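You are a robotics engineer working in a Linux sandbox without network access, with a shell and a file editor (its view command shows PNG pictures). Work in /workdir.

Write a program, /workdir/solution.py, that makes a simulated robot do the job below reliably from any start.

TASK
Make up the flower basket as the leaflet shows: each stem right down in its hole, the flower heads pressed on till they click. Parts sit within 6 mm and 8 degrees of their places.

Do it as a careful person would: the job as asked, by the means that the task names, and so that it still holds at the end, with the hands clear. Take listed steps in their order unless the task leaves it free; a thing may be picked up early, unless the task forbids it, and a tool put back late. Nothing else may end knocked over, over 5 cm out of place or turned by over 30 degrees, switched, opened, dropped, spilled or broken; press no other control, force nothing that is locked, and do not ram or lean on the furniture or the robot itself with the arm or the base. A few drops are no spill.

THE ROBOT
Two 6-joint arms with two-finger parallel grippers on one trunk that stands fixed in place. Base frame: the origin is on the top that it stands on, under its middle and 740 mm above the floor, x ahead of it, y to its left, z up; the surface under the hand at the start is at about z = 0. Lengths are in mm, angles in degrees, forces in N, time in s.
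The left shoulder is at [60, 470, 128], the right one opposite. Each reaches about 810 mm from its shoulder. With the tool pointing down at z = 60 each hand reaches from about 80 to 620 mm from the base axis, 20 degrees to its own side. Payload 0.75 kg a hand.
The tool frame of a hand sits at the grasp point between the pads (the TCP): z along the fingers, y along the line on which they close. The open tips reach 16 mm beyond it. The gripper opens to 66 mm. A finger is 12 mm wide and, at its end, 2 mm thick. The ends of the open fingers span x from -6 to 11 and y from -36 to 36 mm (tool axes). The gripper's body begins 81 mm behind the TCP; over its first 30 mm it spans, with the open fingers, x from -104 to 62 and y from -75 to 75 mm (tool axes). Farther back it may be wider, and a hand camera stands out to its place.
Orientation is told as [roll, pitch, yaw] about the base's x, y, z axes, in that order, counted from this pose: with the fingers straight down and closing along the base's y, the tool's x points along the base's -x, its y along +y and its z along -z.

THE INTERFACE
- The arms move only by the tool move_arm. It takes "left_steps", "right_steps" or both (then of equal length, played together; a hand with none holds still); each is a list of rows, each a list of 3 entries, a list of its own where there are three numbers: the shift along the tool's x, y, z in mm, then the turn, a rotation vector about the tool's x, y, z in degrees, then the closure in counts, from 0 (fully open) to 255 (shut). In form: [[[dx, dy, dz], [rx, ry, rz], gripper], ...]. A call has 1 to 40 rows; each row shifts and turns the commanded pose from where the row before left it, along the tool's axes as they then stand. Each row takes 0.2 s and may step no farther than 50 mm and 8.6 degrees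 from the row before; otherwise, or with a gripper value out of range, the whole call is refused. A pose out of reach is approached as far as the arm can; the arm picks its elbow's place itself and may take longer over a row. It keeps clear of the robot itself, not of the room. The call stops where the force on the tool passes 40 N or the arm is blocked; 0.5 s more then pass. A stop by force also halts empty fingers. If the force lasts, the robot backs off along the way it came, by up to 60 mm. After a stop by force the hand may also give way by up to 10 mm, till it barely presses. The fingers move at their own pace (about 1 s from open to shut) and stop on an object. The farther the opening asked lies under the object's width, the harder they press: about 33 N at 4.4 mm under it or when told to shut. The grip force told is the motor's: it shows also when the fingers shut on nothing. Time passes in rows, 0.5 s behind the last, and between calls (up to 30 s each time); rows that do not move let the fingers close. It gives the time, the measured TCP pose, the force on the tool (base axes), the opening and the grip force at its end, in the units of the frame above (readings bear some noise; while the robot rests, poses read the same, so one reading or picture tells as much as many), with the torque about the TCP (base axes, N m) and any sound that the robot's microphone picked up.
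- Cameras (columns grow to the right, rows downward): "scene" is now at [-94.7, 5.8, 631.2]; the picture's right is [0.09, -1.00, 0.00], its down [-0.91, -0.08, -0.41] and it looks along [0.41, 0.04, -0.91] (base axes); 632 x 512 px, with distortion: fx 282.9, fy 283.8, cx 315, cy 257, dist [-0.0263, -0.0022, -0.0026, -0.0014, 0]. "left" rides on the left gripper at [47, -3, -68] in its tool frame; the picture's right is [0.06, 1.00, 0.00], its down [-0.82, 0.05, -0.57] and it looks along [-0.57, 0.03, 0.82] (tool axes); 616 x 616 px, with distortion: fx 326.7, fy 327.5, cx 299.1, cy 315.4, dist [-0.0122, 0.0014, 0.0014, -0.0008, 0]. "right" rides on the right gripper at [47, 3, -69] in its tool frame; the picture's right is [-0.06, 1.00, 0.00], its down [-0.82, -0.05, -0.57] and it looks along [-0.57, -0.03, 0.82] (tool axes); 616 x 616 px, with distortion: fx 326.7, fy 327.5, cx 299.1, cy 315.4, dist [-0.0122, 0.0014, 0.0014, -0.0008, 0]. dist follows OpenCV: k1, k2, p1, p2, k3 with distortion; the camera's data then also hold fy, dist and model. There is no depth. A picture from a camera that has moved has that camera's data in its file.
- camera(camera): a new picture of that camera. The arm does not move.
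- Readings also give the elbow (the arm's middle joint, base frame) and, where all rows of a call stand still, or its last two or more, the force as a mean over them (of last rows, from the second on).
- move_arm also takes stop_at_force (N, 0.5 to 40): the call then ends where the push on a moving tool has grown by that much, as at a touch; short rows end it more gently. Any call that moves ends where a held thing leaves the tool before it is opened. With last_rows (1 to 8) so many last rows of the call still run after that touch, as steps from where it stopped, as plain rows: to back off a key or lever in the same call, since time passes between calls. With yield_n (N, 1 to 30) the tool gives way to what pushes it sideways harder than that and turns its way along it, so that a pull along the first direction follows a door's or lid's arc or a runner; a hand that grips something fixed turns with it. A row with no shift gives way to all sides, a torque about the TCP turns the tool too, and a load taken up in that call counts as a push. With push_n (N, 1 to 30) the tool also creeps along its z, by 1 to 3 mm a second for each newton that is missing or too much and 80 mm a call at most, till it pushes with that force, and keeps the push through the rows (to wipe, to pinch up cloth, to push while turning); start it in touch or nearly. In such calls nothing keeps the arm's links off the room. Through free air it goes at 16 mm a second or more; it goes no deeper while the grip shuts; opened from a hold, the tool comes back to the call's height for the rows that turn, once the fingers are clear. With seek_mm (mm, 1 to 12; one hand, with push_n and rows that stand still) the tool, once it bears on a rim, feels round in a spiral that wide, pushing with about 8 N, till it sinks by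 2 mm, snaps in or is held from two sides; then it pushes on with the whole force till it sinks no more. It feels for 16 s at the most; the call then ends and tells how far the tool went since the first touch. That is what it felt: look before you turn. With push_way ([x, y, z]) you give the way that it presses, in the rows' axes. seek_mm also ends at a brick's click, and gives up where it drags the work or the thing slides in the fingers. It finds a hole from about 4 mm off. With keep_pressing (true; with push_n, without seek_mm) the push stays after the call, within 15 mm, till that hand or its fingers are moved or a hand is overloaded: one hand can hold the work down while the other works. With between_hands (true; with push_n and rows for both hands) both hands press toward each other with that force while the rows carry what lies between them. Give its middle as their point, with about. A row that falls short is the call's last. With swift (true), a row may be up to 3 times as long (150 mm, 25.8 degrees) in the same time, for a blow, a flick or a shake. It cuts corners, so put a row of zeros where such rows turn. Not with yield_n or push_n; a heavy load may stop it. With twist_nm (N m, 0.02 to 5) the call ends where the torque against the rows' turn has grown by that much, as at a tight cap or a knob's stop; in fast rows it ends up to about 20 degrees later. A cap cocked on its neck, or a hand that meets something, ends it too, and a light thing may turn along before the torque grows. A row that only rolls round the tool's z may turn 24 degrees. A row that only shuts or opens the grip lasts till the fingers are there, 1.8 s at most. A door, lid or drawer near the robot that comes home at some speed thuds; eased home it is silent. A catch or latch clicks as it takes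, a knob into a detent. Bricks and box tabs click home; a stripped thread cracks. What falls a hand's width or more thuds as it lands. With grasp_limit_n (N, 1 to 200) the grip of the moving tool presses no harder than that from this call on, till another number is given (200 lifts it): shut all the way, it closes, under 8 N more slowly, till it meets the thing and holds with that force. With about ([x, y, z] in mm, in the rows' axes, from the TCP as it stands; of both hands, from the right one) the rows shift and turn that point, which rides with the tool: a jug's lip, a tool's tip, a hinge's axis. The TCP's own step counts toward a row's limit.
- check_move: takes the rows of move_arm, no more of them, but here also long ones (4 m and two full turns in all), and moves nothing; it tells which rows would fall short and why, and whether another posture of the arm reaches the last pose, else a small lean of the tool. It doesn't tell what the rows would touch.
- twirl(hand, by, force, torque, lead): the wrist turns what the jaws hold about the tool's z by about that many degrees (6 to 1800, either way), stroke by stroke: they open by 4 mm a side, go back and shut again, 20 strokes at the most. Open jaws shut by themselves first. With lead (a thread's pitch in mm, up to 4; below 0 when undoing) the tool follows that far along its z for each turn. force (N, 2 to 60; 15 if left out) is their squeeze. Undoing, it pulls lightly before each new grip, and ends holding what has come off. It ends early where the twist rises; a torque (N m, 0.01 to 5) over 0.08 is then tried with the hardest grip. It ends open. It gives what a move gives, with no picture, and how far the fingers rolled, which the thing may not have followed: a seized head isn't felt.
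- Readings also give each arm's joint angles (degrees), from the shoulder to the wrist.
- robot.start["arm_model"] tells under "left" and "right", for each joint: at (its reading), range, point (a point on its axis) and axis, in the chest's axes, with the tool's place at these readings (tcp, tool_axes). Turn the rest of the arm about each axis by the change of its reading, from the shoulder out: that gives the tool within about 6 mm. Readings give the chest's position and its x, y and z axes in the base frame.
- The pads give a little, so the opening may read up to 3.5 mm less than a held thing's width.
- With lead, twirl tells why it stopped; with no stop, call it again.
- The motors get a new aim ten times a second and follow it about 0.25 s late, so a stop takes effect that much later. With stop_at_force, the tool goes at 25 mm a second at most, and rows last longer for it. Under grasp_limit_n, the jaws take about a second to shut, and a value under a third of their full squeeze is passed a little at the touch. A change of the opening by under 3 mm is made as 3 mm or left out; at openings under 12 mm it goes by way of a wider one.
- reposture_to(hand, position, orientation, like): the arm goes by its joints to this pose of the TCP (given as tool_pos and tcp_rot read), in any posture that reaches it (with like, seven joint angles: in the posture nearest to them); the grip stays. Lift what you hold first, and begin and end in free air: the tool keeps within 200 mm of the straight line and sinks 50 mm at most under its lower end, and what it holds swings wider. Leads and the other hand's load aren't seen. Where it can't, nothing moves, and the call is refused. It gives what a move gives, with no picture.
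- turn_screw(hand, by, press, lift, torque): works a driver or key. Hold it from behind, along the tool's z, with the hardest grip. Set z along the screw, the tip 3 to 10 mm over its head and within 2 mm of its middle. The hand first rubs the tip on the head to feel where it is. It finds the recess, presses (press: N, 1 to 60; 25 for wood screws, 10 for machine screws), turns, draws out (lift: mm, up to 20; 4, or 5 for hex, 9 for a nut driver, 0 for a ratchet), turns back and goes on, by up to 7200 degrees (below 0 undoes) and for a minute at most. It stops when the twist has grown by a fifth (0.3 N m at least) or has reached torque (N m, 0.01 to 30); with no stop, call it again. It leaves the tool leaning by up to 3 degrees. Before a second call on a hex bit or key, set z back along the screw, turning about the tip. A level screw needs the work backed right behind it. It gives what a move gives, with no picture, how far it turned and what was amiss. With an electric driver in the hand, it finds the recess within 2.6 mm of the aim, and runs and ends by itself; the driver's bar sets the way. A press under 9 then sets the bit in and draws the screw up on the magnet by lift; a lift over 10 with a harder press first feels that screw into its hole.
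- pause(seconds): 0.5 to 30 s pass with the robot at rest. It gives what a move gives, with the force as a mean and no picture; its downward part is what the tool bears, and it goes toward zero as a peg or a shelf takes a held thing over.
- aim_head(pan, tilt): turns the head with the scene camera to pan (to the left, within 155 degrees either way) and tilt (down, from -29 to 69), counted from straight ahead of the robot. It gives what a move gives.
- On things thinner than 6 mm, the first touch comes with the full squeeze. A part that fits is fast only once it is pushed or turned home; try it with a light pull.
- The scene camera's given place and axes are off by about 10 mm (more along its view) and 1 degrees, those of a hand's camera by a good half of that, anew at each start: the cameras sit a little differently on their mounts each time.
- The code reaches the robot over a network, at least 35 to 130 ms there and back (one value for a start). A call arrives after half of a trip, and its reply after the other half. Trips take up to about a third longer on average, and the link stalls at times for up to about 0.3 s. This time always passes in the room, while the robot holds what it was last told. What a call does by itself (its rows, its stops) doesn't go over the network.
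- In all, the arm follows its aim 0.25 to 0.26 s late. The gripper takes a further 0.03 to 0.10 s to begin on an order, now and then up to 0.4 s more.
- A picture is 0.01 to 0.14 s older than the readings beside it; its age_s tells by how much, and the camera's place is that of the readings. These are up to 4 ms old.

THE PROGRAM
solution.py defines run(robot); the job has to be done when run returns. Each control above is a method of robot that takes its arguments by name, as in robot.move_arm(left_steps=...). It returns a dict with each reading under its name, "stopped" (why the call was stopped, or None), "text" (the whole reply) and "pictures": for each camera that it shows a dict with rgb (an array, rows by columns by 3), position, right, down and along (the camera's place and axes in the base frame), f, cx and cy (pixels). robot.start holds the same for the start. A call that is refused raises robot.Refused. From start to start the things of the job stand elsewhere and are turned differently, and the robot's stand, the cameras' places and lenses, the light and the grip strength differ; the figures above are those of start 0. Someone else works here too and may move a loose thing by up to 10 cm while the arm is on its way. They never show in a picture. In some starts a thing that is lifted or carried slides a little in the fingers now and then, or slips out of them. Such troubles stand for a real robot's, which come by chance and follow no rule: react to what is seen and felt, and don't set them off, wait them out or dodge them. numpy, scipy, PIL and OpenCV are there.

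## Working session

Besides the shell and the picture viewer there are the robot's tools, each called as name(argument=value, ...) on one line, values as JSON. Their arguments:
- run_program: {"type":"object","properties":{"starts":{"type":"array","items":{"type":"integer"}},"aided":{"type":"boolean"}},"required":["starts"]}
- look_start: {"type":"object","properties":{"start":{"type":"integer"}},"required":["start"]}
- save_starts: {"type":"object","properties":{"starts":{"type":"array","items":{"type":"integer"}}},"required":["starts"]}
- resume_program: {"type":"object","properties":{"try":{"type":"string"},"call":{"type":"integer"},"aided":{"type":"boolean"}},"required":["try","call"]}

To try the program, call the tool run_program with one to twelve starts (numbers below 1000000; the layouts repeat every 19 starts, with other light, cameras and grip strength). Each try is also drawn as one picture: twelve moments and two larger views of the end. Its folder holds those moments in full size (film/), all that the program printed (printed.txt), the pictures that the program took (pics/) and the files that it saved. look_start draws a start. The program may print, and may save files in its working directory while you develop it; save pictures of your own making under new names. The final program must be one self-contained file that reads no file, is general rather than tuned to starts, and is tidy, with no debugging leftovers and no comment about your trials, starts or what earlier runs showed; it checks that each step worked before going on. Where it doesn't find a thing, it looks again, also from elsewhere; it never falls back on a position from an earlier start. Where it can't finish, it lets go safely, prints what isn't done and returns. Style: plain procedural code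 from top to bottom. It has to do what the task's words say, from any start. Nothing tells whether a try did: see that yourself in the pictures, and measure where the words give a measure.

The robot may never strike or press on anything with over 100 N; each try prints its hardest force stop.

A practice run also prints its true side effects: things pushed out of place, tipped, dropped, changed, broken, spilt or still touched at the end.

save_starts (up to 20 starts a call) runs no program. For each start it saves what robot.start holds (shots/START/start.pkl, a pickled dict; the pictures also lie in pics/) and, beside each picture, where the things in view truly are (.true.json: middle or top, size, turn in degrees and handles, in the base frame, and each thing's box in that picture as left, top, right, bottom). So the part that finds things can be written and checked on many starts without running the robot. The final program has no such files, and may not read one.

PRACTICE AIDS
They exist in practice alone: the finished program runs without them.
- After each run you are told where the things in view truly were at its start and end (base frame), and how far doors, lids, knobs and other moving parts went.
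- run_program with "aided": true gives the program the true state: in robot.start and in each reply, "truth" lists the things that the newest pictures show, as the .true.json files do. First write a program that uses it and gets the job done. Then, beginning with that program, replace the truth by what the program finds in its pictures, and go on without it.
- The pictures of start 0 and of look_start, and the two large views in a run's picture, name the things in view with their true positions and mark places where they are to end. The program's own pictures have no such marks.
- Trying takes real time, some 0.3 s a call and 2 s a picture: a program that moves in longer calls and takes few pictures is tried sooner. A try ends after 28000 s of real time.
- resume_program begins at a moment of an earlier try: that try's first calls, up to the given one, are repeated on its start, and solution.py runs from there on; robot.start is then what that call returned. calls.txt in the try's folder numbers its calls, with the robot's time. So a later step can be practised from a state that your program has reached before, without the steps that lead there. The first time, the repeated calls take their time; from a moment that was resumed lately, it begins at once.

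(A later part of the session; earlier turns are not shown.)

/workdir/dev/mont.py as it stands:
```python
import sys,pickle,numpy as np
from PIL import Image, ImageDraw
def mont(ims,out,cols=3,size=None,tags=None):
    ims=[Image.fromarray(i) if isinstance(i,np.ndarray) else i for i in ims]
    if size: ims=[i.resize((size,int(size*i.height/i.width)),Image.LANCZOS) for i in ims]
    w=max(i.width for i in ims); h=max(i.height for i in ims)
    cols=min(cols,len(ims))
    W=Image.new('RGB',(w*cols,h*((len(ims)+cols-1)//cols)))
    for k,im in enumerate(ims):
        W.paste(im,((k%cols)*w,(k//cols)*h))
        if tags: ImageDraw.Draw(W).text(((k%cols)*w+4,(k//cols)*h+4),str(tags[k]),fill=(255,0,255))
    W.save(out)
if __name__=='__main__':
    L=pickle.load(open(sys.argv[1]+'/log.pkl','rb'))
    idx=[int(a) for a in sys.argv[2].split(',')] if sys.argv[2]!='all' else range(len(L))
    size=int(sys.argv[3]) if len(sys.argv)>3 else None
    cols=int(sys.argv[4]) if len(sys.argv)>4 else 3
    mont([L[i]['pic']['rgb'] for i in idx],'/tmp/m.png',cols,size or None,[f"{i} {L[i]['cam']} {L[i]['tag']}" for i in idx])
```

```bash
mkdir -p /workdir/src; cd /workdir; cat > src/10_geometry.py <<'EOF'
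"""Makes up the flower basket: sprigs, short stems, long stems, cosmos heads, pompom heads, lily.

Lengths are in mm and angles in degrees. A pose is a 4 x 4 matrix in the base frame.
A part's pose has its origin at the part's foot and its z along the part's axis.
"""
import cv2
import numpy as np
from scipy import ndimage
from scipy.optimize import least_squares
from scipy.spatial.transform import Rotation

# ---------------------------------------------------------------- geometry

UP = np.array([0.0, 0.0, 1.0])
SIDE = {"left": -1, "right": 1}
OTHER = {"left": "right", "right": "left"}
SHOULDER = {"left": np.array([60.0, 470.0, 128.1]), "right": np.array([60.0, -470.0, 128.1])}
UPPER_ARM = np.array([59.55, 0.0, 300.0])
FOREARM = 300.0
HAND = 199.7
JOINT_LOW = np.array([-168, -98, 22, -168, -98, -170])
JOINT_HIGH = np.array([168, 66, 168, 168, 121, 170])


def norm(v):
    return np.linalg.norm(v, axis=-1)


def unit(v):
    return v / (norm(v)[..., None] + 1e-12)


def shift(v):
    v = np.asarray(v, float)
    pose = np.tile(np.eye(4), v.shape[:-1] + (1, 1))
    pose[..., :3, 3] = v
    return pose


def turn(axis, angle):
    """Turn about the x, y or z axis (0, 1, 2)."""
    angle = np.radians(angle)
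    i, j = (axis + 1) % 3, (axis + 2) % 3
    pose = np.tile(np.eye(4), np.shape(angle) + (1, 1))
    pose[..., i, i] = pose[..., j, j] = np.cos(angle)
    pose[..., j, i] = np.sin(angle)
    pose[..., i, j] = -np.sin(angle)
    return pose


def twist(step):
    """Pose made of a shift and a rotation vector."""
    pose = shift(step[:3])
    pose[:3, :3] = Rotation.from_rotvec(step[3:], degrees=True).as_matrix()
    return pose


def untwist(pose):
    return np.r_[pose[:3, 3], Rotation.from_matrix(pose[:3, :3]).as_rotvec(degrees=True)]


def inverse(pose):
    return np.linalg.inv(pose)


def place(pose, points):
    """Points of a pose's own frame in the frame that the pose is given in."""
    points = np.asarray(points, float)
    if points.ndim == 1:
        return pose[..., :3, :3] @ points + pose[..., :3, 3]
    return points @ np.swapaxes(pose[..., :3, :3], -1, -2) + pose[..., None, :3, 3]


def origin(pose):
    return pose[..., :3, 3]


def axis_of(pose):
    return pose[..., :3, 2]


def along(point, direction):
    """Pose at a point with its z along a direction."""
    direction = unit(np.asarray(direction, float))
    heading = np.degrees(np.arctan2(direction[..., 1], direction[..., 0]))
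    return shift(point) @ turn(2, heading) @ turn(1, angle_between(direction, UP))


def angle_between(a, b):
    return np.degrees(np.arccos(np.clip((unit(a) * unit(b)).sum(-1), -1, 1)))


def bearing(v):
    return np.degrees(np.arctan2(v[..., 1], v[..., 0]))


def wrap(angle, period=360):
    return (angle + period / 2) % period - period / 2


def pointing(heading, lean):
    """Tool axes with the fingers leaning from straight down toward a heading."""
    return turn(2, heading) @ turn(1, 180 - np.asarray(lean, float))


def grid(*ranges):
    return [values.ravel() for values in np.meshgrid(*ranges, indexing="ij")]


def arm_frames(hand, joints):
    """Poses of the upper arm, the forearm, the wrist and the tool."""
    q, side = np.moveaxis(np.asarray(joints, float), -1, 0), SIDE[hand]
    upper = shift(SHOULDER[hand]) @ turn(2, side * q[0]) @ turn(1, q[1])
    fore = upper @ shift(UPPER_ARM) @ turn(1, q[2]) @ turn(2, side * q[3])
    wrist = fore @ shift(FOREARM * UP) @ turn(1, q[4])
    return upper, fore, wrist, wrist @ turn(2, side * q[5]) @ shift(HAND * UP)


def tool_at(hand, joints):
    return arm_frames(hand, joints)[3]


def joints_for(hand, tool, like=None):
    """Joint angles for tool poses, with the wrist nearest to `like`; NaN where out of reach."""
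    side, upper = SIDE[hand], norm(UPPER_ARM)
    wrist = origin(tool) - HAND * axis_of(tool) - SHOULDER[hand]
    span, crank = norm(wrist), angle_between(UPPER_ARM, UP)
    with np.errstate(invalid="ignore"):
        elbow = np.degrees(np.arccos((span**2 - upper**2 - FOREARM**2) / (2 * upper * FOREARM)))
        lift = np.degrees(np.arccos((span**2 + upper**2 - FOREARM**2) / (2 * upper * span)))
    waist, pitch = bearing(wrist), angle_between(wrist, UP) - lift
    rest = np.swapaxes(turn(2, waist) @ turn(1, pitch + elbow), -1, -2) @ tool
    joints = np.stack([side * waist, pitch - crank, elbow + crank, side * bearing(axis_of(rest)),
                       angle_between(axis_of(rest), UP), side * bearing(rest[..., 2, :2] * [-1, 1])], -1)
    flipped = wrap(joints * [1, 1, 1, 1, -1, 1] + [0, 0, 0, 180, 0, 180])
    roll = 0 if like is None else np.asarray(like)[..., 3]
    joints = np.where((abs(flipped[..., 3] - roll) < abs(joints[..., 3] - roll))[..., None], flipped, joints)
    allowed = ((joints >= JOINT_LOW) & (joints <= JOINT_HIGH)).all(-1)
    return np.where(allowed[..., None], joints, np.nan)


def joint_step(hand, joints, tool):
    """Least change of the joints that brings the tool to a nearby pose."""
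    poses = tool_at(hand, joints + np.vstack([np.zeros(6), 0.01 * np.eye(6)]))
    back = inverse(poses[0])
    slopes = np.array([untwist(back @ pose) / 0.01 for pose in poses[1:]]).T
    return np.linalg.solve(slopes.T @ slopes + 0.02 * np.eye(6), slopes.T @ untwist(back @ tool))
EOF
cat > src/20_arm.py <<'EOF'


# ---------------------------------------------------------------- driving the arms

FULL_OPENING = 66.0
FRICTION_PLAY = np.array([0.13, 0.62, 0.40, 0.12, 0.12, 0.05])
STILL = [0.0, 0.0, 0.0]

ARM = {}
WORLD = {}


class Trouble(Exception):
    """A step did not go as planned."""


def read_pose(reply, hand):
    roll, pitch, yaw = reply[hand + "_tcp_rot"]
    return shift(reply[hand + "_tool_pos"]) @ turn(2, yaw) @ turn(1, pitch) @ turn(0, roll) @ turn(1, 180)


def joint_error(hand, joints):
    """How far the joints truly stand from their readings."""
    calibration = ARM[hand]["calibration"]
    return calibration[:6] + calibration[12] * reach_of(hand, joints)[..., None] * np.eye(6)[1]


def reach_of(hand, joints):
    """How far the hand is from the shoulder, as a share of the usual distance less one."""
    middle = place(tool_at(hand, joints), [0, 0, -150])
    return norm((middle - SHOULDER[hand])[..., :2]) / 500 - 1


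def sag(hand, joints):
    """How far the joints sink below their command."""
    return (np.array([0, 1.1, 0.42, 0, 0.1, 0]) + 1.1 * reach_of(hand, joints)[..., None] * np.eye(6)[1])


def take_readings(reply):
    for hand, arm in ARM.items():
        coarse = np.delete(np.array(reply[hand + "_joint angles"], float), 2)
        arm["read"] = coarse + joint_step(hand, coarse, read_pose(reply, hand))
        arm["width"] = reply[hand + "_width"]
        arm["force"] = np.array(reply[hand + "_force"], float)
    WORLD["sounds"].append(str(reply.get("sound") or ""))
    return reply


def joints_now(hand):
    return ARM[hand]["read"] + joint_error(hand, ARM[hand]["read"])


def tool_now(hand):
    return tool_at(hand, joints_now(hand))


def resync(hand):
    """After a stop the robot commands the pose that it measures."""
    arm = ARM[hand]
    arm["command"] = tool_at(hand, arm["read"])
    arm["aim"] = joints_now(hand)
    arm["play"] = np.zeros(6)
    arm["trim"] = np.zeros(6)


def send(robot, hand, commands, **options):
    """Plays commanded tool poses, one a row. Returns why the arm stopped, or None."""
    arm, rows = ARM[hand], []
    for command in commands:
        step = untwist(inverse(arm["command"]) @ command)
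        count = int(max(norm(step[:3]) / 48, norm(step[3:]) / 8.3)) + 1
        for left in range(count, 0, -1):
            step = untwist(inverse(arm["command"]) @ command) / left
            rows.append([step[:3].tolist(), step[3:].tolist(), arm["closure"]])
            arm["command"] = arm["command"] @ twist(step)
    for first in range(0, len(rows), 40):
        reply = take_readings(robot.move_arm(**{hand + "_steps": rows[first:first + 40]}, **options))
        if reply["stopped"]:
            for either in ARM:
                if either == hand:
                    resync(hand)
            return reply["stopped"]
    return None


def follow(robot, hand, path, rest=1, **options):
    """Leads the true joints along a path, commanding ahead of their sag and friction."""
    arm, commands = ARM[hand], []
    for joints in path:
        arm["play"] = np.clip(arm["play"] + (joints - arm["aim"]) / 0.04, -1, 1)
        arm["aim"] = joints
        reading = joints - joint_error(hand, joints)
        commands.append(tool_at(hand, reading - sag(hand, joints) + FRICTION_PLAY * arm["play"] + arm["trim"]))
    return send(robot, hand, commands + commands[-1:] * rest, **options)


def line_path(hand, start, goal, step, like):
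    """Joints along a straight line of the tool; NaN where it leaves the arm's reach."""
    way = untwist(inverse(start) @ goal)
    count = int(max(norm(way[:3]), 4 * norm(way[3:])) / step) + 1
    path = []
    for share in np.arange(1, count + 1) / count:
        like = joints_for(hand, start @ twist(way * share), like)
        path.append(like)
    return np.array(path)


def move_straight(robot, hand, goal, step=10.0, **options):
    aim = ARM[hand]["aim"]
    path = line_path(hand, tool_at(hand, aim), goal, step, aim)
    if np.isnan(path).any():
        raise Trouble("a straight move is out of reach")
    return follow(robot, hand, path, **options)


def settle(robot, hand, goal, sideways=0.6, upward=2.0, tries=8):
    """Corrects the command until the tool rests at the goal. Returns the miss."""
    arm = ARM[hand]
    for _ in range(tries):
        miss = origin(tool_now(hand)) - origin(goal)
        if norm(miss[:2]) < sideways and abs(miss[2]) < upward:
            break
        now = joints_now(hand)
        step = joint_step(hand, now, goal)
        arm["trim"] = np.clip(arm["trim"] + 0.8 * (arm["aim"] - now), -1.5, 1.5)
        arm["aim"] = now
        if follow(robot, hand, [now + step]):
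            raise Trouble("the hand met something")
    return origin(tool_now(hand)) - origin(goal)


def set_opening(robot, hand, opening, squeeze=200):
    arm = ARM[hand]
    arm["closure"] = int(np.clip(round(255 * (1 - opening / FULL_OPENING)), 0, 255))
    take_readings(robot.move_arm(**{hand + "_steps": [[STILL, STILL, arm["closure"]]]}, grasp_limit_n=squeeze))
    return arm["width"]


def wake(robot):
    """Sets up the books that are kept on both arms."""
    start = robot.start
    WORLD.clear()
    WORLD.update(sounds=[], parts=[], rng=np.random.default_rng(0))
    for hand in SIDE:
        axes = np.array(start["arm_model"][hand]["tool_axes"]).T
        tool = shift(start[hand + "_tool_pos"])
        tool[:3, :3] = Rotation.from_matrix(axes).as_matrix()
        ARM[hand] = {"calibration": np.zeros(13), "closure": 0, "holds": None,
                     "mount": inverse(tool) @ given_camera(start["pictures"][hand])}
    take_readings(start)
    for hand in SIDE:
        resync(hand)
        ARM[hand]["command"] = ARM[hand]["command"].copy()
EOF
cat > src/30_camera.py <<'EOF'


# ---------------------------------------------------------------- cameras

def given_camera(picture):
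    pose = shift(picture["position"])
    axes = np.array([picture["right"], picture["down"], picture["along"]]).T
    pose[:3, :3] = Rotation.from_matrix(axes).as_matrix()
    return pose


def camera_mount(hand):
    """True pose of a hand's camera in the tool frame."""
    calibration, mount = ARM[hand]["calibration"], ARM[hand]["mount"]
    return shift(origin(mount)) @ twist(calibration[6:12]) @ shift(-origin(mount)) @ mount


def locate_view(view):
    """Works out where the camera truly was."""
    hand = view["camera"]
    if hand == "scene":
        view["pose"] = view["given"] @ WORLD.get("head_error", np.eye(4))
    else:
        view["tool"] = tool_at(hand, view["read"] + joint_error(hand, view["read"]))
        view["pose"] = view["tool"] @ camera_mount(hand)
    return view


def make_view(camera, picture):
    view = {"camera": camera, "rgb": np.asarray(picture["rgb"], np.uint8), "given": given_camera(picture),
            "focal": np.array([picture["f"], picture.get("fy", picture["f"])]),
            "centre": np.array([picture["cx"], picture["cy"]]),
            "dist": np.array(picture.get("dist", np.zeros(5)), float)}
    if camera != "scene":
        arm = ARM[camera]
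        view["read"] = arm["read"] + joint_step(camera, arm["read"], view["given"] @ inverse(arm["mount"]))
        view["opening"] = arm["width"]
    return locate_view(view)


def look(robot, camera):
    return make_view(camera, robot.camera(camera=camera)["pictures"][camera])


def project(view, points):
    """Pixels of points; far outside the picture for those that the camera cannot see."""
    local = (np.asarray(points, float) - origin(view["pose"])) @ view["pose"][:3, :3]
    depth = np.maximum(local[..., 2], 1e-3)
    x, y = np.clip(local[..., 0] / depth, -2, 2), np.clip(local[..., 1] / depth, -2, 2)
    k1, k2, p1, p2, k3 = view["dist"]
    r2 = x * x + y * y
    gain = 1 + np.minimum(r2, 3) * (k1 + np.minimum(r2, 3) * (k2 + np.minimum(r2, 3) * k3))
    bent = np.stack([x * gain + 2 * p1 * x * y + p2 * (r2 + 2 * x * x),
                     y * gain + 2 * p2 * x * y + p1 * (r2 + 2 * y * y)], -1)
    return np.where(local[..., 2:] > 5, bent * view["focal"] + view["centre"], -999)


def camera_rays(view, pixels):
    """Rays through pixels, in the camera's own frame, at unit depth."""
    matrix = np.array([[view["focal"][0], 0, view["centre"][0]], [0, view["focal"][1], view["centre"][1]], [0, 0, 1]])
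    pixels = np.asarray(pixels, float).reshape(-1, 1, 2)
    if not len(pixels):
        return np.zeros((0, 3))
    flat = cv2.undistortPoints(pixels, matrix, view["dist"]).reshape(-1, 2)
    return np.c_[flat, np.ones(len(flat))]


def at_height(view, pixels, height):
    """Points at a height that the pixels show; NaN for rays that do not go down to it."""
    rays, eye = camera_rays(view, pixels) @ view["pose"][:3, :3].T, origin(view["pose"])
    with np.errstate(divide="ignore"):
        lengths = (height - eye[2]) / rays[:, 2]
    return eye + rays * np.where((lengths > 0) & (lengths < 3000), lengths, np.nan)[:, None]


def in_picture(view, pixels, border=1):
    size = np.array(view["rgb"].shape[1::-1])
    return ((pixels >= border) & (pixels <= size - 1 - border)).all(-1)


def sample(image, pixels):
    """Values of an image between its pixels."""
    flat = np.asarray(pixels, np.float32).reshape(-1, 2)
    padded = np.resize(flat, (len(flat) // 1000 + 1, 1000, 2))
    values = cv2.remap(image, padded, None, cv2.INTER_LINEAR, borderMode=cv2.BORDER_REPLICATE)
    return values.reshape((-1,) + image.shape[2:])[:len(flat)].reshape(pixels.shape[:-1] + image.shape[2:])
EOF
cat > src/40_calibrate.py <<'EOF'


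# ---------------------------------------------------------------- the basket's holes and self-calibration

HOLE_LEVEL = 53.5
HOLE_RINGS = {"lily": (0, [0]), "long stem": (34.95, [0, 120, 240]),
              "short stem": (55.9, [60, 180, 300]), "leaf sprig": (61.8, [0, 120, 240])}
HOLE_KINDS = [kind for kind, (_, angles) in HOLE_RINGS.items() for _ in angles]
HOLES = np.array([place(turn(2, angle), [radius, 0, HOLE_LEVEL])
                  for radius, angles in HOLE_RINGS.values() for angle in angles])
# Outline of the open fingers as a hand's camera sees it: back, end and inner edge, in the tool frame.
FINGER_EDGES = np.array([[[16.8, -50.7, -25], [8.5, -33.33, 16]], [[8.0, -33, 16], [-1.85, -33, 16]],
                         [[-1.88, -32.96, 16], [-18.2, -37.0, -35]], [[16.7, 51.1, -25], [8.04, 35.02, 16]],
                         [[8.0, 32.93, 16], [-1.85, 32.93, 16]], [[-1.79, 32.9, 16], [-17.3, 36.4, -35]]])
CALIBRATION_SPREAD = np.r_[1.2, 1.2, 1.2, 3, 3, 4, 6, 6, 6, 0.6, 0.6, 0.6, 0.4]


def hole_pixels(view):
    """Middles of the small dark spots that have foam all round them."""
    green = cv2.GaussianBlur(view["rgb"][..., 1].astype(np.float32), (0, 0), 0.6)
    small = view["camera"] == "scene"
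    ground = cv2.medianBlur(view["rgb"], 11 if small else 31).astype(np.float32) + 1
    foam = (ground[..., 1] > 1.08 * ground[..., 0]) & (ground[..., 1] > 1.17 * ground[..., 2])
    shade, gap = green / ground[..., 1], 2 if small else 4
    labels, _ = ndimage.label((shade < (0.75 if small else 0.62)) & foam)
    found = []
    for label, box in enumerate(ndimage.find_objects(labels), 1):
        if min(box[0].start, box[1].start) <= gap or box[0].stop + gap >= len(green) \
                or box[1].stop + gap >= green.shape[1]:
            continue
        box = tuple(slice(side.start - gap - 1, side.stop + gap + 1) for side in box)
        spot = labels[box] == label
        distance = ndimage.distance_transform_edt(~spot)
        around = shade[box][(distance > gap - 0.5) & (distance <= gap + 1)]
        if (1 if small else 6) <= spot.sum() <= 600 and np.percentile(around, 8) > 0.8:
            weight = np.clip((0.85 if small else 0.75) - shade[box], 0, 0.3) * (distance <= 2)
            found.append(np.array(ndimage.center_of_mass(weight))[::-1] + [box[1].start, box[0].start])
    return np.array(found).reshape(-1, 2)


def match_holes(view, pixels, near, tolerance, scales=(1.0,)):
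    """Lays the pattern of holes over dark spots. Returns the basket's pose and the (spot, hole) pairs."""
    spots = at_height(view, pixels, HOLE_LEVEL) @ [1, 1j, 0]
    kept = np.nonzero(abs(spots - near @ [1, 1j, 0]) < 190)[0][:30]
    if len(kept) < 3:
        return None, []
    spots, holes = spots[kept], HOLES @ [1, 1j, 0]
    i, j, a, b = grid(range(len(spots)), range(len(spots)), range(len(holes)), range(len(holes)))
    wanted = (i < j) & (a != b)
    i, j, a, b = i[wanted], j[wanted], a[wanted], b[wanted]
    spin = (spots[j] - spots[i]) / (holes[b] - holes[a])
    wanted = (abs(spin) > min(scales) - 0.04) & (abs(spin) < max(scales) + 0.04)
    if not wanted.any():
        return None, []
    spin, middle = spin[wanted], (spots[i] - spin * holes[a])[wanted]
    gaps = abs(spots[None, :, None] - (middle[:, None] + spin[:, None] * holes)[:, None])
    best = np.argmin(np.minimum(gaps.min(1), tolerance).sum(1))
    pairs = [(kept[gaps[best, :, hole].argmin()], hole) for hole in range(len(holes))
             if gaps[best, :, hole].min() < tolerance]
    return shift([middle[best].real, middle[best].imag, 0]) @ turn(2, np.angle(spin[best], deg=True)), pairs


def finger_outline(views):
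    """Rays to points on each of FINGER_EDGES, from pictures that have only the fingers in common."""
    image = np.percentile([view["rgb"].mean(2) for view in views], 70, axis=0).astype(np.float32)
    half, third = len(image) // 2, len(image) // 3
    dark, light = np.percentile(image[half:], [12, 80])
    mask = ndimage.binary_opening(image < dark + 0.35 * (light - dark), iterations=2)
    mask[:third] = False
    labels, _ = ndimage.label(mask)
    fingers = [np.argwhere(labels == label)[:, ::-1].astype(float)
               for label in np.argsort(-np.bincount(labels.ravel())[1:])[:2] + 1]
    edges = []
    for pixels, side in zip(sorted(fingers, key=lambda p: p[:, 0].mean()), (1, -1)):
        near = pixels[np.argmax(pixels @ [0.8 * side, -1])]
        far = pixels[np.argmax(pixels @ [side, 0.1])]
        root = max(pixels[pixels[:, 1] == far[1] + 200], key=lambda p: side * p[0])
        back = min(pixels[pixels[:, 0] == near[0] - 130 * side], key=lambda p: p[1])
        for start, end, shares in ((back, near, np.linspace(0, 0.9, 12)), (near, far, np.linspace(0.2, 0.8, 5)),
                                   (far, root, np.linspace(0.05, 1, 12))):
            outward = side * unit(end - start)[::-1] * [1, -1]
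            points, offsets = start + np.outer(shares, end - start), np.linspace(-5, 5, 41)
            rise = np.diff(sample(image, points[:, None] + np.outer(offsets, outward))).clip(0) ** 2 + 1e-9
            found = rise @ (offsets[1:] - 0.125) / rise.sum(1)
            edges.append(camera_rays(views[0], points + np.outer(found, outward)))
    return edges


def basket_pose(values):
    return shift([values[0], values[1], 0]) @ turn(2, values[2])


def basket_values(pose):
    return np.r_[origin(pose)[:2], bearing(pose[:3, 0])]


def hole_misses(view, basket):
    """Pixels by which the holes that a view shows miss those of the basket."""
    return (project(view, place(basket, HOLES[view["holes"]])) - view["spots"]).ravel()


def fit_calibration(sets, outlines):
    """Fits joint offsets and camera mounts to sets of views, each of one standing of the basket."""
    def misses(values):
        found = []
        for hand, calibration in zip(SIDE, values[:26].reshape(2, 13)):
            ARM[hand]["calibration"] = calibration
            found.append(0.3 * calibration / CALIBRATION_SPREAD)
            for edge, rays in zip(FINGER_EDGES, outlines[hand]):
                plane = np.cross(*place(inverse(camera_mount(hand)), edge))
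                found.append(200 * rays @ plane / norm(plane[:2]))
        for (_, views), basket in zip(sets, values[26:].reshape(-1, 3)):
            found += [hole_misses(locate_view(view), basket_pose(basket)) for view in views]
        return np.concatenate(found)

    values = np.concatenate([ARM[hand]["calibration"] for hand in SIDE] + [basket_values(pose) for pose, _ in sets])
    for loss, scale in (("soft_l1", 5.0), ("cauchy", 0.6)):
        values = least_squares(misses, values, loss=loss, f_scale=scale, max_nfev=25).x
    return basket_pose(values[-3:]), np.median(abs(misses(values)))
EOF
cat > dev/devlib.py <<'EOF'


# ---- development helpers
import pickle, time
np.set_printoptions(precision=2, suppress=True, linewidth=200)
LOG = []
def note(*a):
    with open('notes.txt', 'a') as f: print(*a, file=f)
def truth(name, r):
    return [t for t in r['truth'] if t['name'] == name]
def keep(view, tag='', **kw):
    LOG.append(dict(view=view, tag=tag, **kw)); return view
def dump():
    pickle.dump(dict(log=[{**e, 'view': {k: v for k, v in e['view'].items() if k in ('camera','rgb','given','focal','centre','dist','read','opening','tool','pose','holes','spots')}} for e in LOG], arm=ARM, world={k: v for k, v in WORLD.items() if k != 'rng'}), open('log.pkl', 'wb'))
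def aimed(hand, target, heading, lean, distance, off=20):
    rot = pointing(heading, lean); cam = rot @ camera_mount(hand)
    ray = (cam @ turn(0, off))[:3, 2]
    return shift(np.asarray(target) - ray * distance - origin(cam)) @ rot
def quick_calibrate(robot, B):
    wake(robot)
    for hand, s in SIDE.items():
        p = [250, -s * 270, 290]
        take_readings(robot.reposture_to(hand=hand, position=p, orientation=[0, -20, s * 35]))
        resync(hand); ARM[hand]['command'] = shift(p) @ pointing(s * 35, 20)
    B = np.r_[B[:2], HOLE_LEVEL]; views = []; outl = {}; ref = None
    for hand, s in SIDE.items():
        home = tool_at(hand, ARM[hand]['aim']); a0 = bearing(B - SHOULDER[hand]); mine = []
        for az, th, dist, off, roll in [(0,30,290,27,0),(-35,35,250,24,0),(-30,20,200,17,15),(0,15,200,15,0),(30,25,200,20,-15),(25,40,210,24,0),(0,35,175,22,0)]:
            T = aimed(hand, B, a0 + s * az, th, dist, off) @ turn(2, roll)
            if hand == 'right' and T[1, 3] < B[1] - 70: T[2, 3] = max(T[2, 3], 205)
            if np.isnan(joints_for(hand, T)).any(): continue
            move_straight(robot, hand, T, 35, rest=2); v = look(robot, hand); px = hole_pixels(v)
            pose, pairs = match_holes(v, px, B, 7, (.8, 1.2)); mine.append(v)
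            if len(pairs) < 6: continue
            ref = pose if ref is None else ref
            k = round(wrap(basket_values(pose)[2] - basket_values(ref)[2]) / 120)
            idx = np.array([h for _, h in pairs]); v['holes'] = np.where(idx == 0, 0, (idx - 1) // 3 * 3 + 1 + (idx - 1 + k) % 3); v['spots'] = px[[i for i, _ in pairs]]
            views.append(keep(v, 'cal'))
        outl[hand] = finger_outline(mine)
        move_straight(robot, hand, home, 35)
    WORLD['basket'], q = fit_calibration([(ref, views)], outl)
    note('cal', q, basket_values(WORLD['basket']), len(views), [len(v['holes']) for v in views])
    for h in SIDE: note(h, ARM[h]['calibration']); ARM[h]['aim'] = joints_now(h)
EOF
cat > dev/e6.py <<'EOF'
def run(robot):
    B=np.array(truth('foam-filled basket',robot.start)[0]['centre'])
    quick_calibrate(robot,B); note('true',truth('foam-filled basket',robot.start))
    T=robot.start['truth']
    def shot(h,P,az,th,dist,tag,off=20):
        G=aimed(h,P,az,th,dist,off); note(tag,origin(G),joints_for(h,G))
        st=move_straight(robot,h,G,30,rest=2); note('  miss',origin(tool_now(h))-origin(G),st); keep(look(robot,h),tag,truth=T)
    h='right'
    S=sorted([t['centre'] for t in truth('short stem',robot.start)],key=lambda c:-c[1])
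    Lg=sorted([t['centre'] for t in truth('long stem',robot.start)],key=lambda c:-c[1])
    Sp=sorted([t['centre'] for t in truth('leaf sprig',robot.start)],key=lambda c:c[0])
    Li=truth('lily',robot.start)[0]['centre']
    shot(h,np.r_[S[1][:2],60],0,45,140,'short',22)
    shot(h,np.r_[Lg[0][:2],80],20,42,150,'long',24)
    move_straight(robot,h,shift([260,-230,230])@pointing(10,25),30)
    shot(h,np.r_[Sp[0][:2],65],0,38,135,'sprig',22)
    move_straight(robot,h,shift([260,-200,240])@pointing(20,30),30)
    shot(h,np.r_[Li[:2],140],15,50,170,'lily',12)
    move_straight(robot,h,shift([250,-270,290])@pointing(35,20),30)
    h='left'
    C=sorted([t['centre'] for t in truth('cosmos head',robot.start)],key=lambda c:c[1])
    move_straight(robot,h,shift([250,200,160])@pointing(-10,30),30)
    shot(h,np.r_[C[0][:2],15],0,38,135,'cosmos',8)
    shot(h,np.r_[C[0][:2],15]+[74,0,8],-5,35,160,'pompom',12)
    move_straight(robot,h,shift([250,270,290])@pointing(-35,20),30)
    h='right'
    for k in range(10):
        G=shift(place(WORLD['basket'],HOLES[k])+[0,0,130])@pointing(60,36)
        move_straight(robot,h,shift([0,0,25])@G,30); move_straight(robot,h,G,6)
        m0=origin(tool_now(h))-origin(G); t=[]
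        for i in range(5):
            t.append(settle(robot,h,G,tries=1))
        note(k,m0,*t)
        G=shift([0,0,-8])@G; move_straight(robot,h,G,2); note('     down',origin(tool_now(h))-origin(G))
    dump()
EOF
cat src/[1-4]*.py dev/devlib.py dev/e6.py > solution.py
```

```text
(no output)
```

run_program(starts=[8], aided=true)

```text
start 8: the program ran to its end; ended at 130 s after 102 calls; force stops 0; side effects: none; picture: runs/008_start8/film.png
truly, at the start (base frame, mm): foam-filled basket middle [334.0, 6.0, 31.0], turned -161.0 degrees; short stem middle [273.0, -136.0, 44.0], turned -91.0 degrees; long stem middle [331.0, -136.0, 59.0], turned -91.0 degrees; leaf sprig middle [271.0, -301.0, 48.0], turned -91.0 degrees; short stem middle [272.0, -191.0, 44.0], turned -91.0 degrees; long stem middle [330.0, -191.0, 59.0], turned -91.0 degrees; leaf sprig middle [329.0, -301.0, 48.0], turned -91.0 degrees; short stem middle [271.0, -246.0, 44.0], turned -91.0 degrees; long stem middle [329.0, -246.0, 59.0], turned -91.0 degrees; leaf sprig middle [387.0, -247.0, 48.0], turned -91.0 degrees; lily middle [387.0, -192.0, 89.0], turned -91.0 degrees; cosmos head middle [264.0, 319.0, 17.0], turned -82.0 degrees; pompom head middle [337.0, 329.0, 24.0], turned -82.0 degrees; cosmos head middle [274.0, 249.0, 17.0], turned -82.0 degrees; pompom head middle [347.0, 260.0, 24.0], turned -82.0 degrees; cosmos head middle [284.0, 180.0, 17.0], turned -82.0 degrees
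truly, at the end (base frame, mm): foam-filled basket middle [334.0, 6.0, 31.0], turned -161.0 degrees; short stem middle [273.0, -136.0, 44.0], turned -91.0 degrees; long stem middle [331.0, -136.0, 59.0], turned -91.0 degrees; leaf sprig middle [271.0, -301.0, 48.0], turned -91.0 degrees; short stem middle [272.0, -191.0, 44.0], turned -91.0 degrees; long stem middle [330.0, -191.0, 59.0], turned -91.0 degrees; leaf sprig middle [329.0, -301.0, 48.0], turned -91.0 degrees; short stem middle [271.0, -246.0, 44.0], turned -91.0 degrees; long stem middle [329.0, -246.0, 59.0], turned -91.0 degrees; leaf sprig middle [387.0, -247.0, 48.0], turned -91.0 degrees; lily middle [387.0, -192.0, 89.0], turned -91.0 degrees; cosmos head middle [264.0, 319.0, 17.0], turned -82.0 degrees; pompom head middle [337.0, 329.0, 24.0], turned -82.0 degrees; cosmos head middle [274.0, 249.0, 17.0], turned -82.0 degrees; pompom head middle [347.0, 260.0, 24.0], turned -82.0 degrees; cosmos head middle [284.0, 180.0, 17.0], turned -82.0 degrees
```

```bash
cd /workdir; cat runs/008_start8/notes.txt | cut -c1-200; cat > dev/lib.py <<'EOF'
import glob,sys,os
sys.path.insert(0,'/workdir/dev')
for f in sorted(glob.glob('/workdir/src/*.py')): exec(compile(open(f).read(),f,'exec'))
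exec(open('/workdir/dev/devlib.py').read())
from mont import mont
from PIL import Image
def load(run):
    run=sorted(glob.glob(f'/workdir/runs/{run}*'))[-1]
    D=pickle.load(open(run+'/log.pkl','rb')); ARM.clear(); ARM.update(D['arm']); WORLD.clear(); WORLD.update(D['world']); WORLD['rng']=np.random.default_rng(0); return D['log']
def rectify(view,foot,axis,length,half=28,res=0.1):
    # picture laid onto the plane through the axis that faces the camera
    side=unit(np.cross(axis,foot-origin(view['pose'])))
    s,t=np.meshgrid(np.arange(length+4,-4,-res),np.arange(-half,half,res),indexing='ij')
    im=sample(view['rgb'],project(view,foot+s[...,None]*axis+t[...,None]*side))
    im=(255*(im/255.)**.7).astype(np.uint8)
    for k in range(0,int(length)+4,10):
        y=int((length+4-k)/res); cv2.line(im,(0,y),(25,y),(255,0,0),1); cv2.putText(im,str(k),(0,y),0,.5,(255,0,0))
    for k in range(-20,21,10): x=int((k+half)/res); cv2.line(im,(x,0),(x,15),(255,0,0),1)
    return im
EOF
cat > /tmp/a.py <<'EOF'
exec(open('/workdir/dev/lib.py').read())
L=[e for e in load('008') if e['tag']!='cal']; ims=[]
for e,(c,l) in zip(L,(([272,-191,4],79),([331,-136,4],109),([271,-301,4],88),([387,-192,104],70),([284,180,4],25),([357,191,4],40))):
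    ims.append(rectify(e['view'],np.array(c,float),UP,l+3,res=.15))
mont(ims,'/tmp/m.png',6)
EOF
python3 /tmp/a.py
```

```text
cal 0.12907695538663688 [336.73   3.93 169.16] 13 [10, 10, 10, 10, 10, 9, 9, 10, 10, 8, 9, 8, 7]
left [-0.14  0.03 -0.01  1.56 -1.49 -0.92 -3.72 -3.59  6.47 -0.08  0.08 -0.51  0.12]
right [-0.1   0.24  0.26 -0.78 -0.83 -1.88 -0.35  4.71  1.94  0.16  0.2  -0.09 -0.02]
true [{'name': 'foam-filled basket', 'centre': [334.0, 6.0, 31.0], 'size': [160.0, 158.0, 62.0], 'yaw': -161.0, 'tilt': 0, 'foot_top_z': [0.0, 62.0]}]
short [ 234.31 -195.47  120.32] [ 83.13  -5.6  130.34 -52.8   61.8  112.23]
  miss [ 1.45 10.04  0.75] None
long [ 295.38 -153.87  152.19] [ 67.9   -6.97 123.18 -46.66  43.05  77.18]
  miss [ 7.56  5.03 -3.17] None
sprig [ 244.81 -305.55  126.31] [ 69.38 -28.65 145.66 -43.67  56.56  92.23]
  miss [10.66 48.65 55.01] stopped in row 5 (right hand): the arm was blocked (upper arm on something outside); the commanded pose is now the measured one
lily [ 309.74 -215.18  183.07] [ 64.65 -18.11 131.75 -56.26  44.59  83.95]
  miss [1.96 3.4  4.1 ] None
cosmos [234.24 181.72  50.08] [ 79.91   4.61 131.14 -52.06  50.23 116.65]
  miss [-4.21 -2.16 -1.58] None
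pompom [294.04 187.18  82.04] [ 66.27   0.06 127.39 -46.18  44.2   92.97]
  miss [-2.51 -2.74 -1.21] None
0 [0.3  0.64 8.15] [0.76 0.02 1.65] [ 0.19 -0.59  0.53] [-0.63 -0.6  -1.47] [0.2  0.91 2.22] [-0.21 -0.1  -0.17]
     down [-0.39 -0.13  0.03]
1 [ 0.24 -0.05 -1.13] [ 0.24 -0.05 -1.13] [ 0.24 -0.05 -1.13] [ 0.24 -0.05 -1.13] [ 0.24 -0.05 -1.13] [ 0.24 -0.05 -1.13]
     down [ 0.07  0.02 -0.72]
2 [ 0.3   0.33 -1.61] [ 0.3   0.33 -1.61] [ 0.3   0.33 -1.61] [ 0.3   0.33 -1.61] [ 0.3   0.33 -1.61] [ 0.3   0.33 -1.61]
     down [ 0.73  0.19 -0.9 ]
3 [ 0.14 -0.21  0.77] [ 0.14 -0.21  0.77] [ 0.14 -0.21  0.77] [ 0.14 -0.21  0.77] [ 0.14 -0.21  0.77] [ 0.14 -0.21  0.77]
     down [0.47 1.66 0.66]
4 [-0.75  1.66 -0.3 ] [ 1.55 -0.89 -1.21] [0.55 0.77 2.01] [-0.77 -0.35 -1.19] [-0.16  0.85  1.  ] [-0.96 -0.25 -0.9 ]
     down [-0.74 -0.18 -1.39]
5 [0.14 0.19 0.62] [0.14 0.19 0.62] [0.14 0.19 0.62] [0.14 0.19 0.62] [0.14 0.19 0.62] [0.14 0.19 0.62]
     down [ 0.26  0.24 -0.58]
6 [-3.07  1.77 -0.4 ] [ 3.91 -2.7  -4.01] [-0.3  -0.14 -0.99] [-0.3  -0.14 -0.99] [-0.3  -0.14 -0.99] [-0.3  -0.14 -0.99]
     down [-0.88  0.23  0.12]
7 [-1.96  0.8   2.41] [ 0.43  0.06 -1.6 ] [ 0.43  0.06 -1.6 ] [ 0.43  0.06 -1.6 ] [ 0.43  0.06 -1.6 ] [ 0.43  0.06 -1.6 ]
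     down [ 1.07 -0.58 -1.21]
8 [ 2.16 -1.76 -0.43] [0.79 0.59 1.97] [-1.21  0.27 -1.15] [ 0.37 -1.21 -0.41] [0.37 0.69 0.88] [-0.12  0.58  0.07]
     down [-0.6   0.86  0.29]
9 [-0.12  1.43  0.33] [-0.03  0.49 -3.8 ] [ 0.86 -0.39 -1.07] [-0.2  -0.26  2.73] [-0.36  1.13 -0.45] [-0.45  0.93  0.35]
     down [-1.71  0.39  0.53]
```

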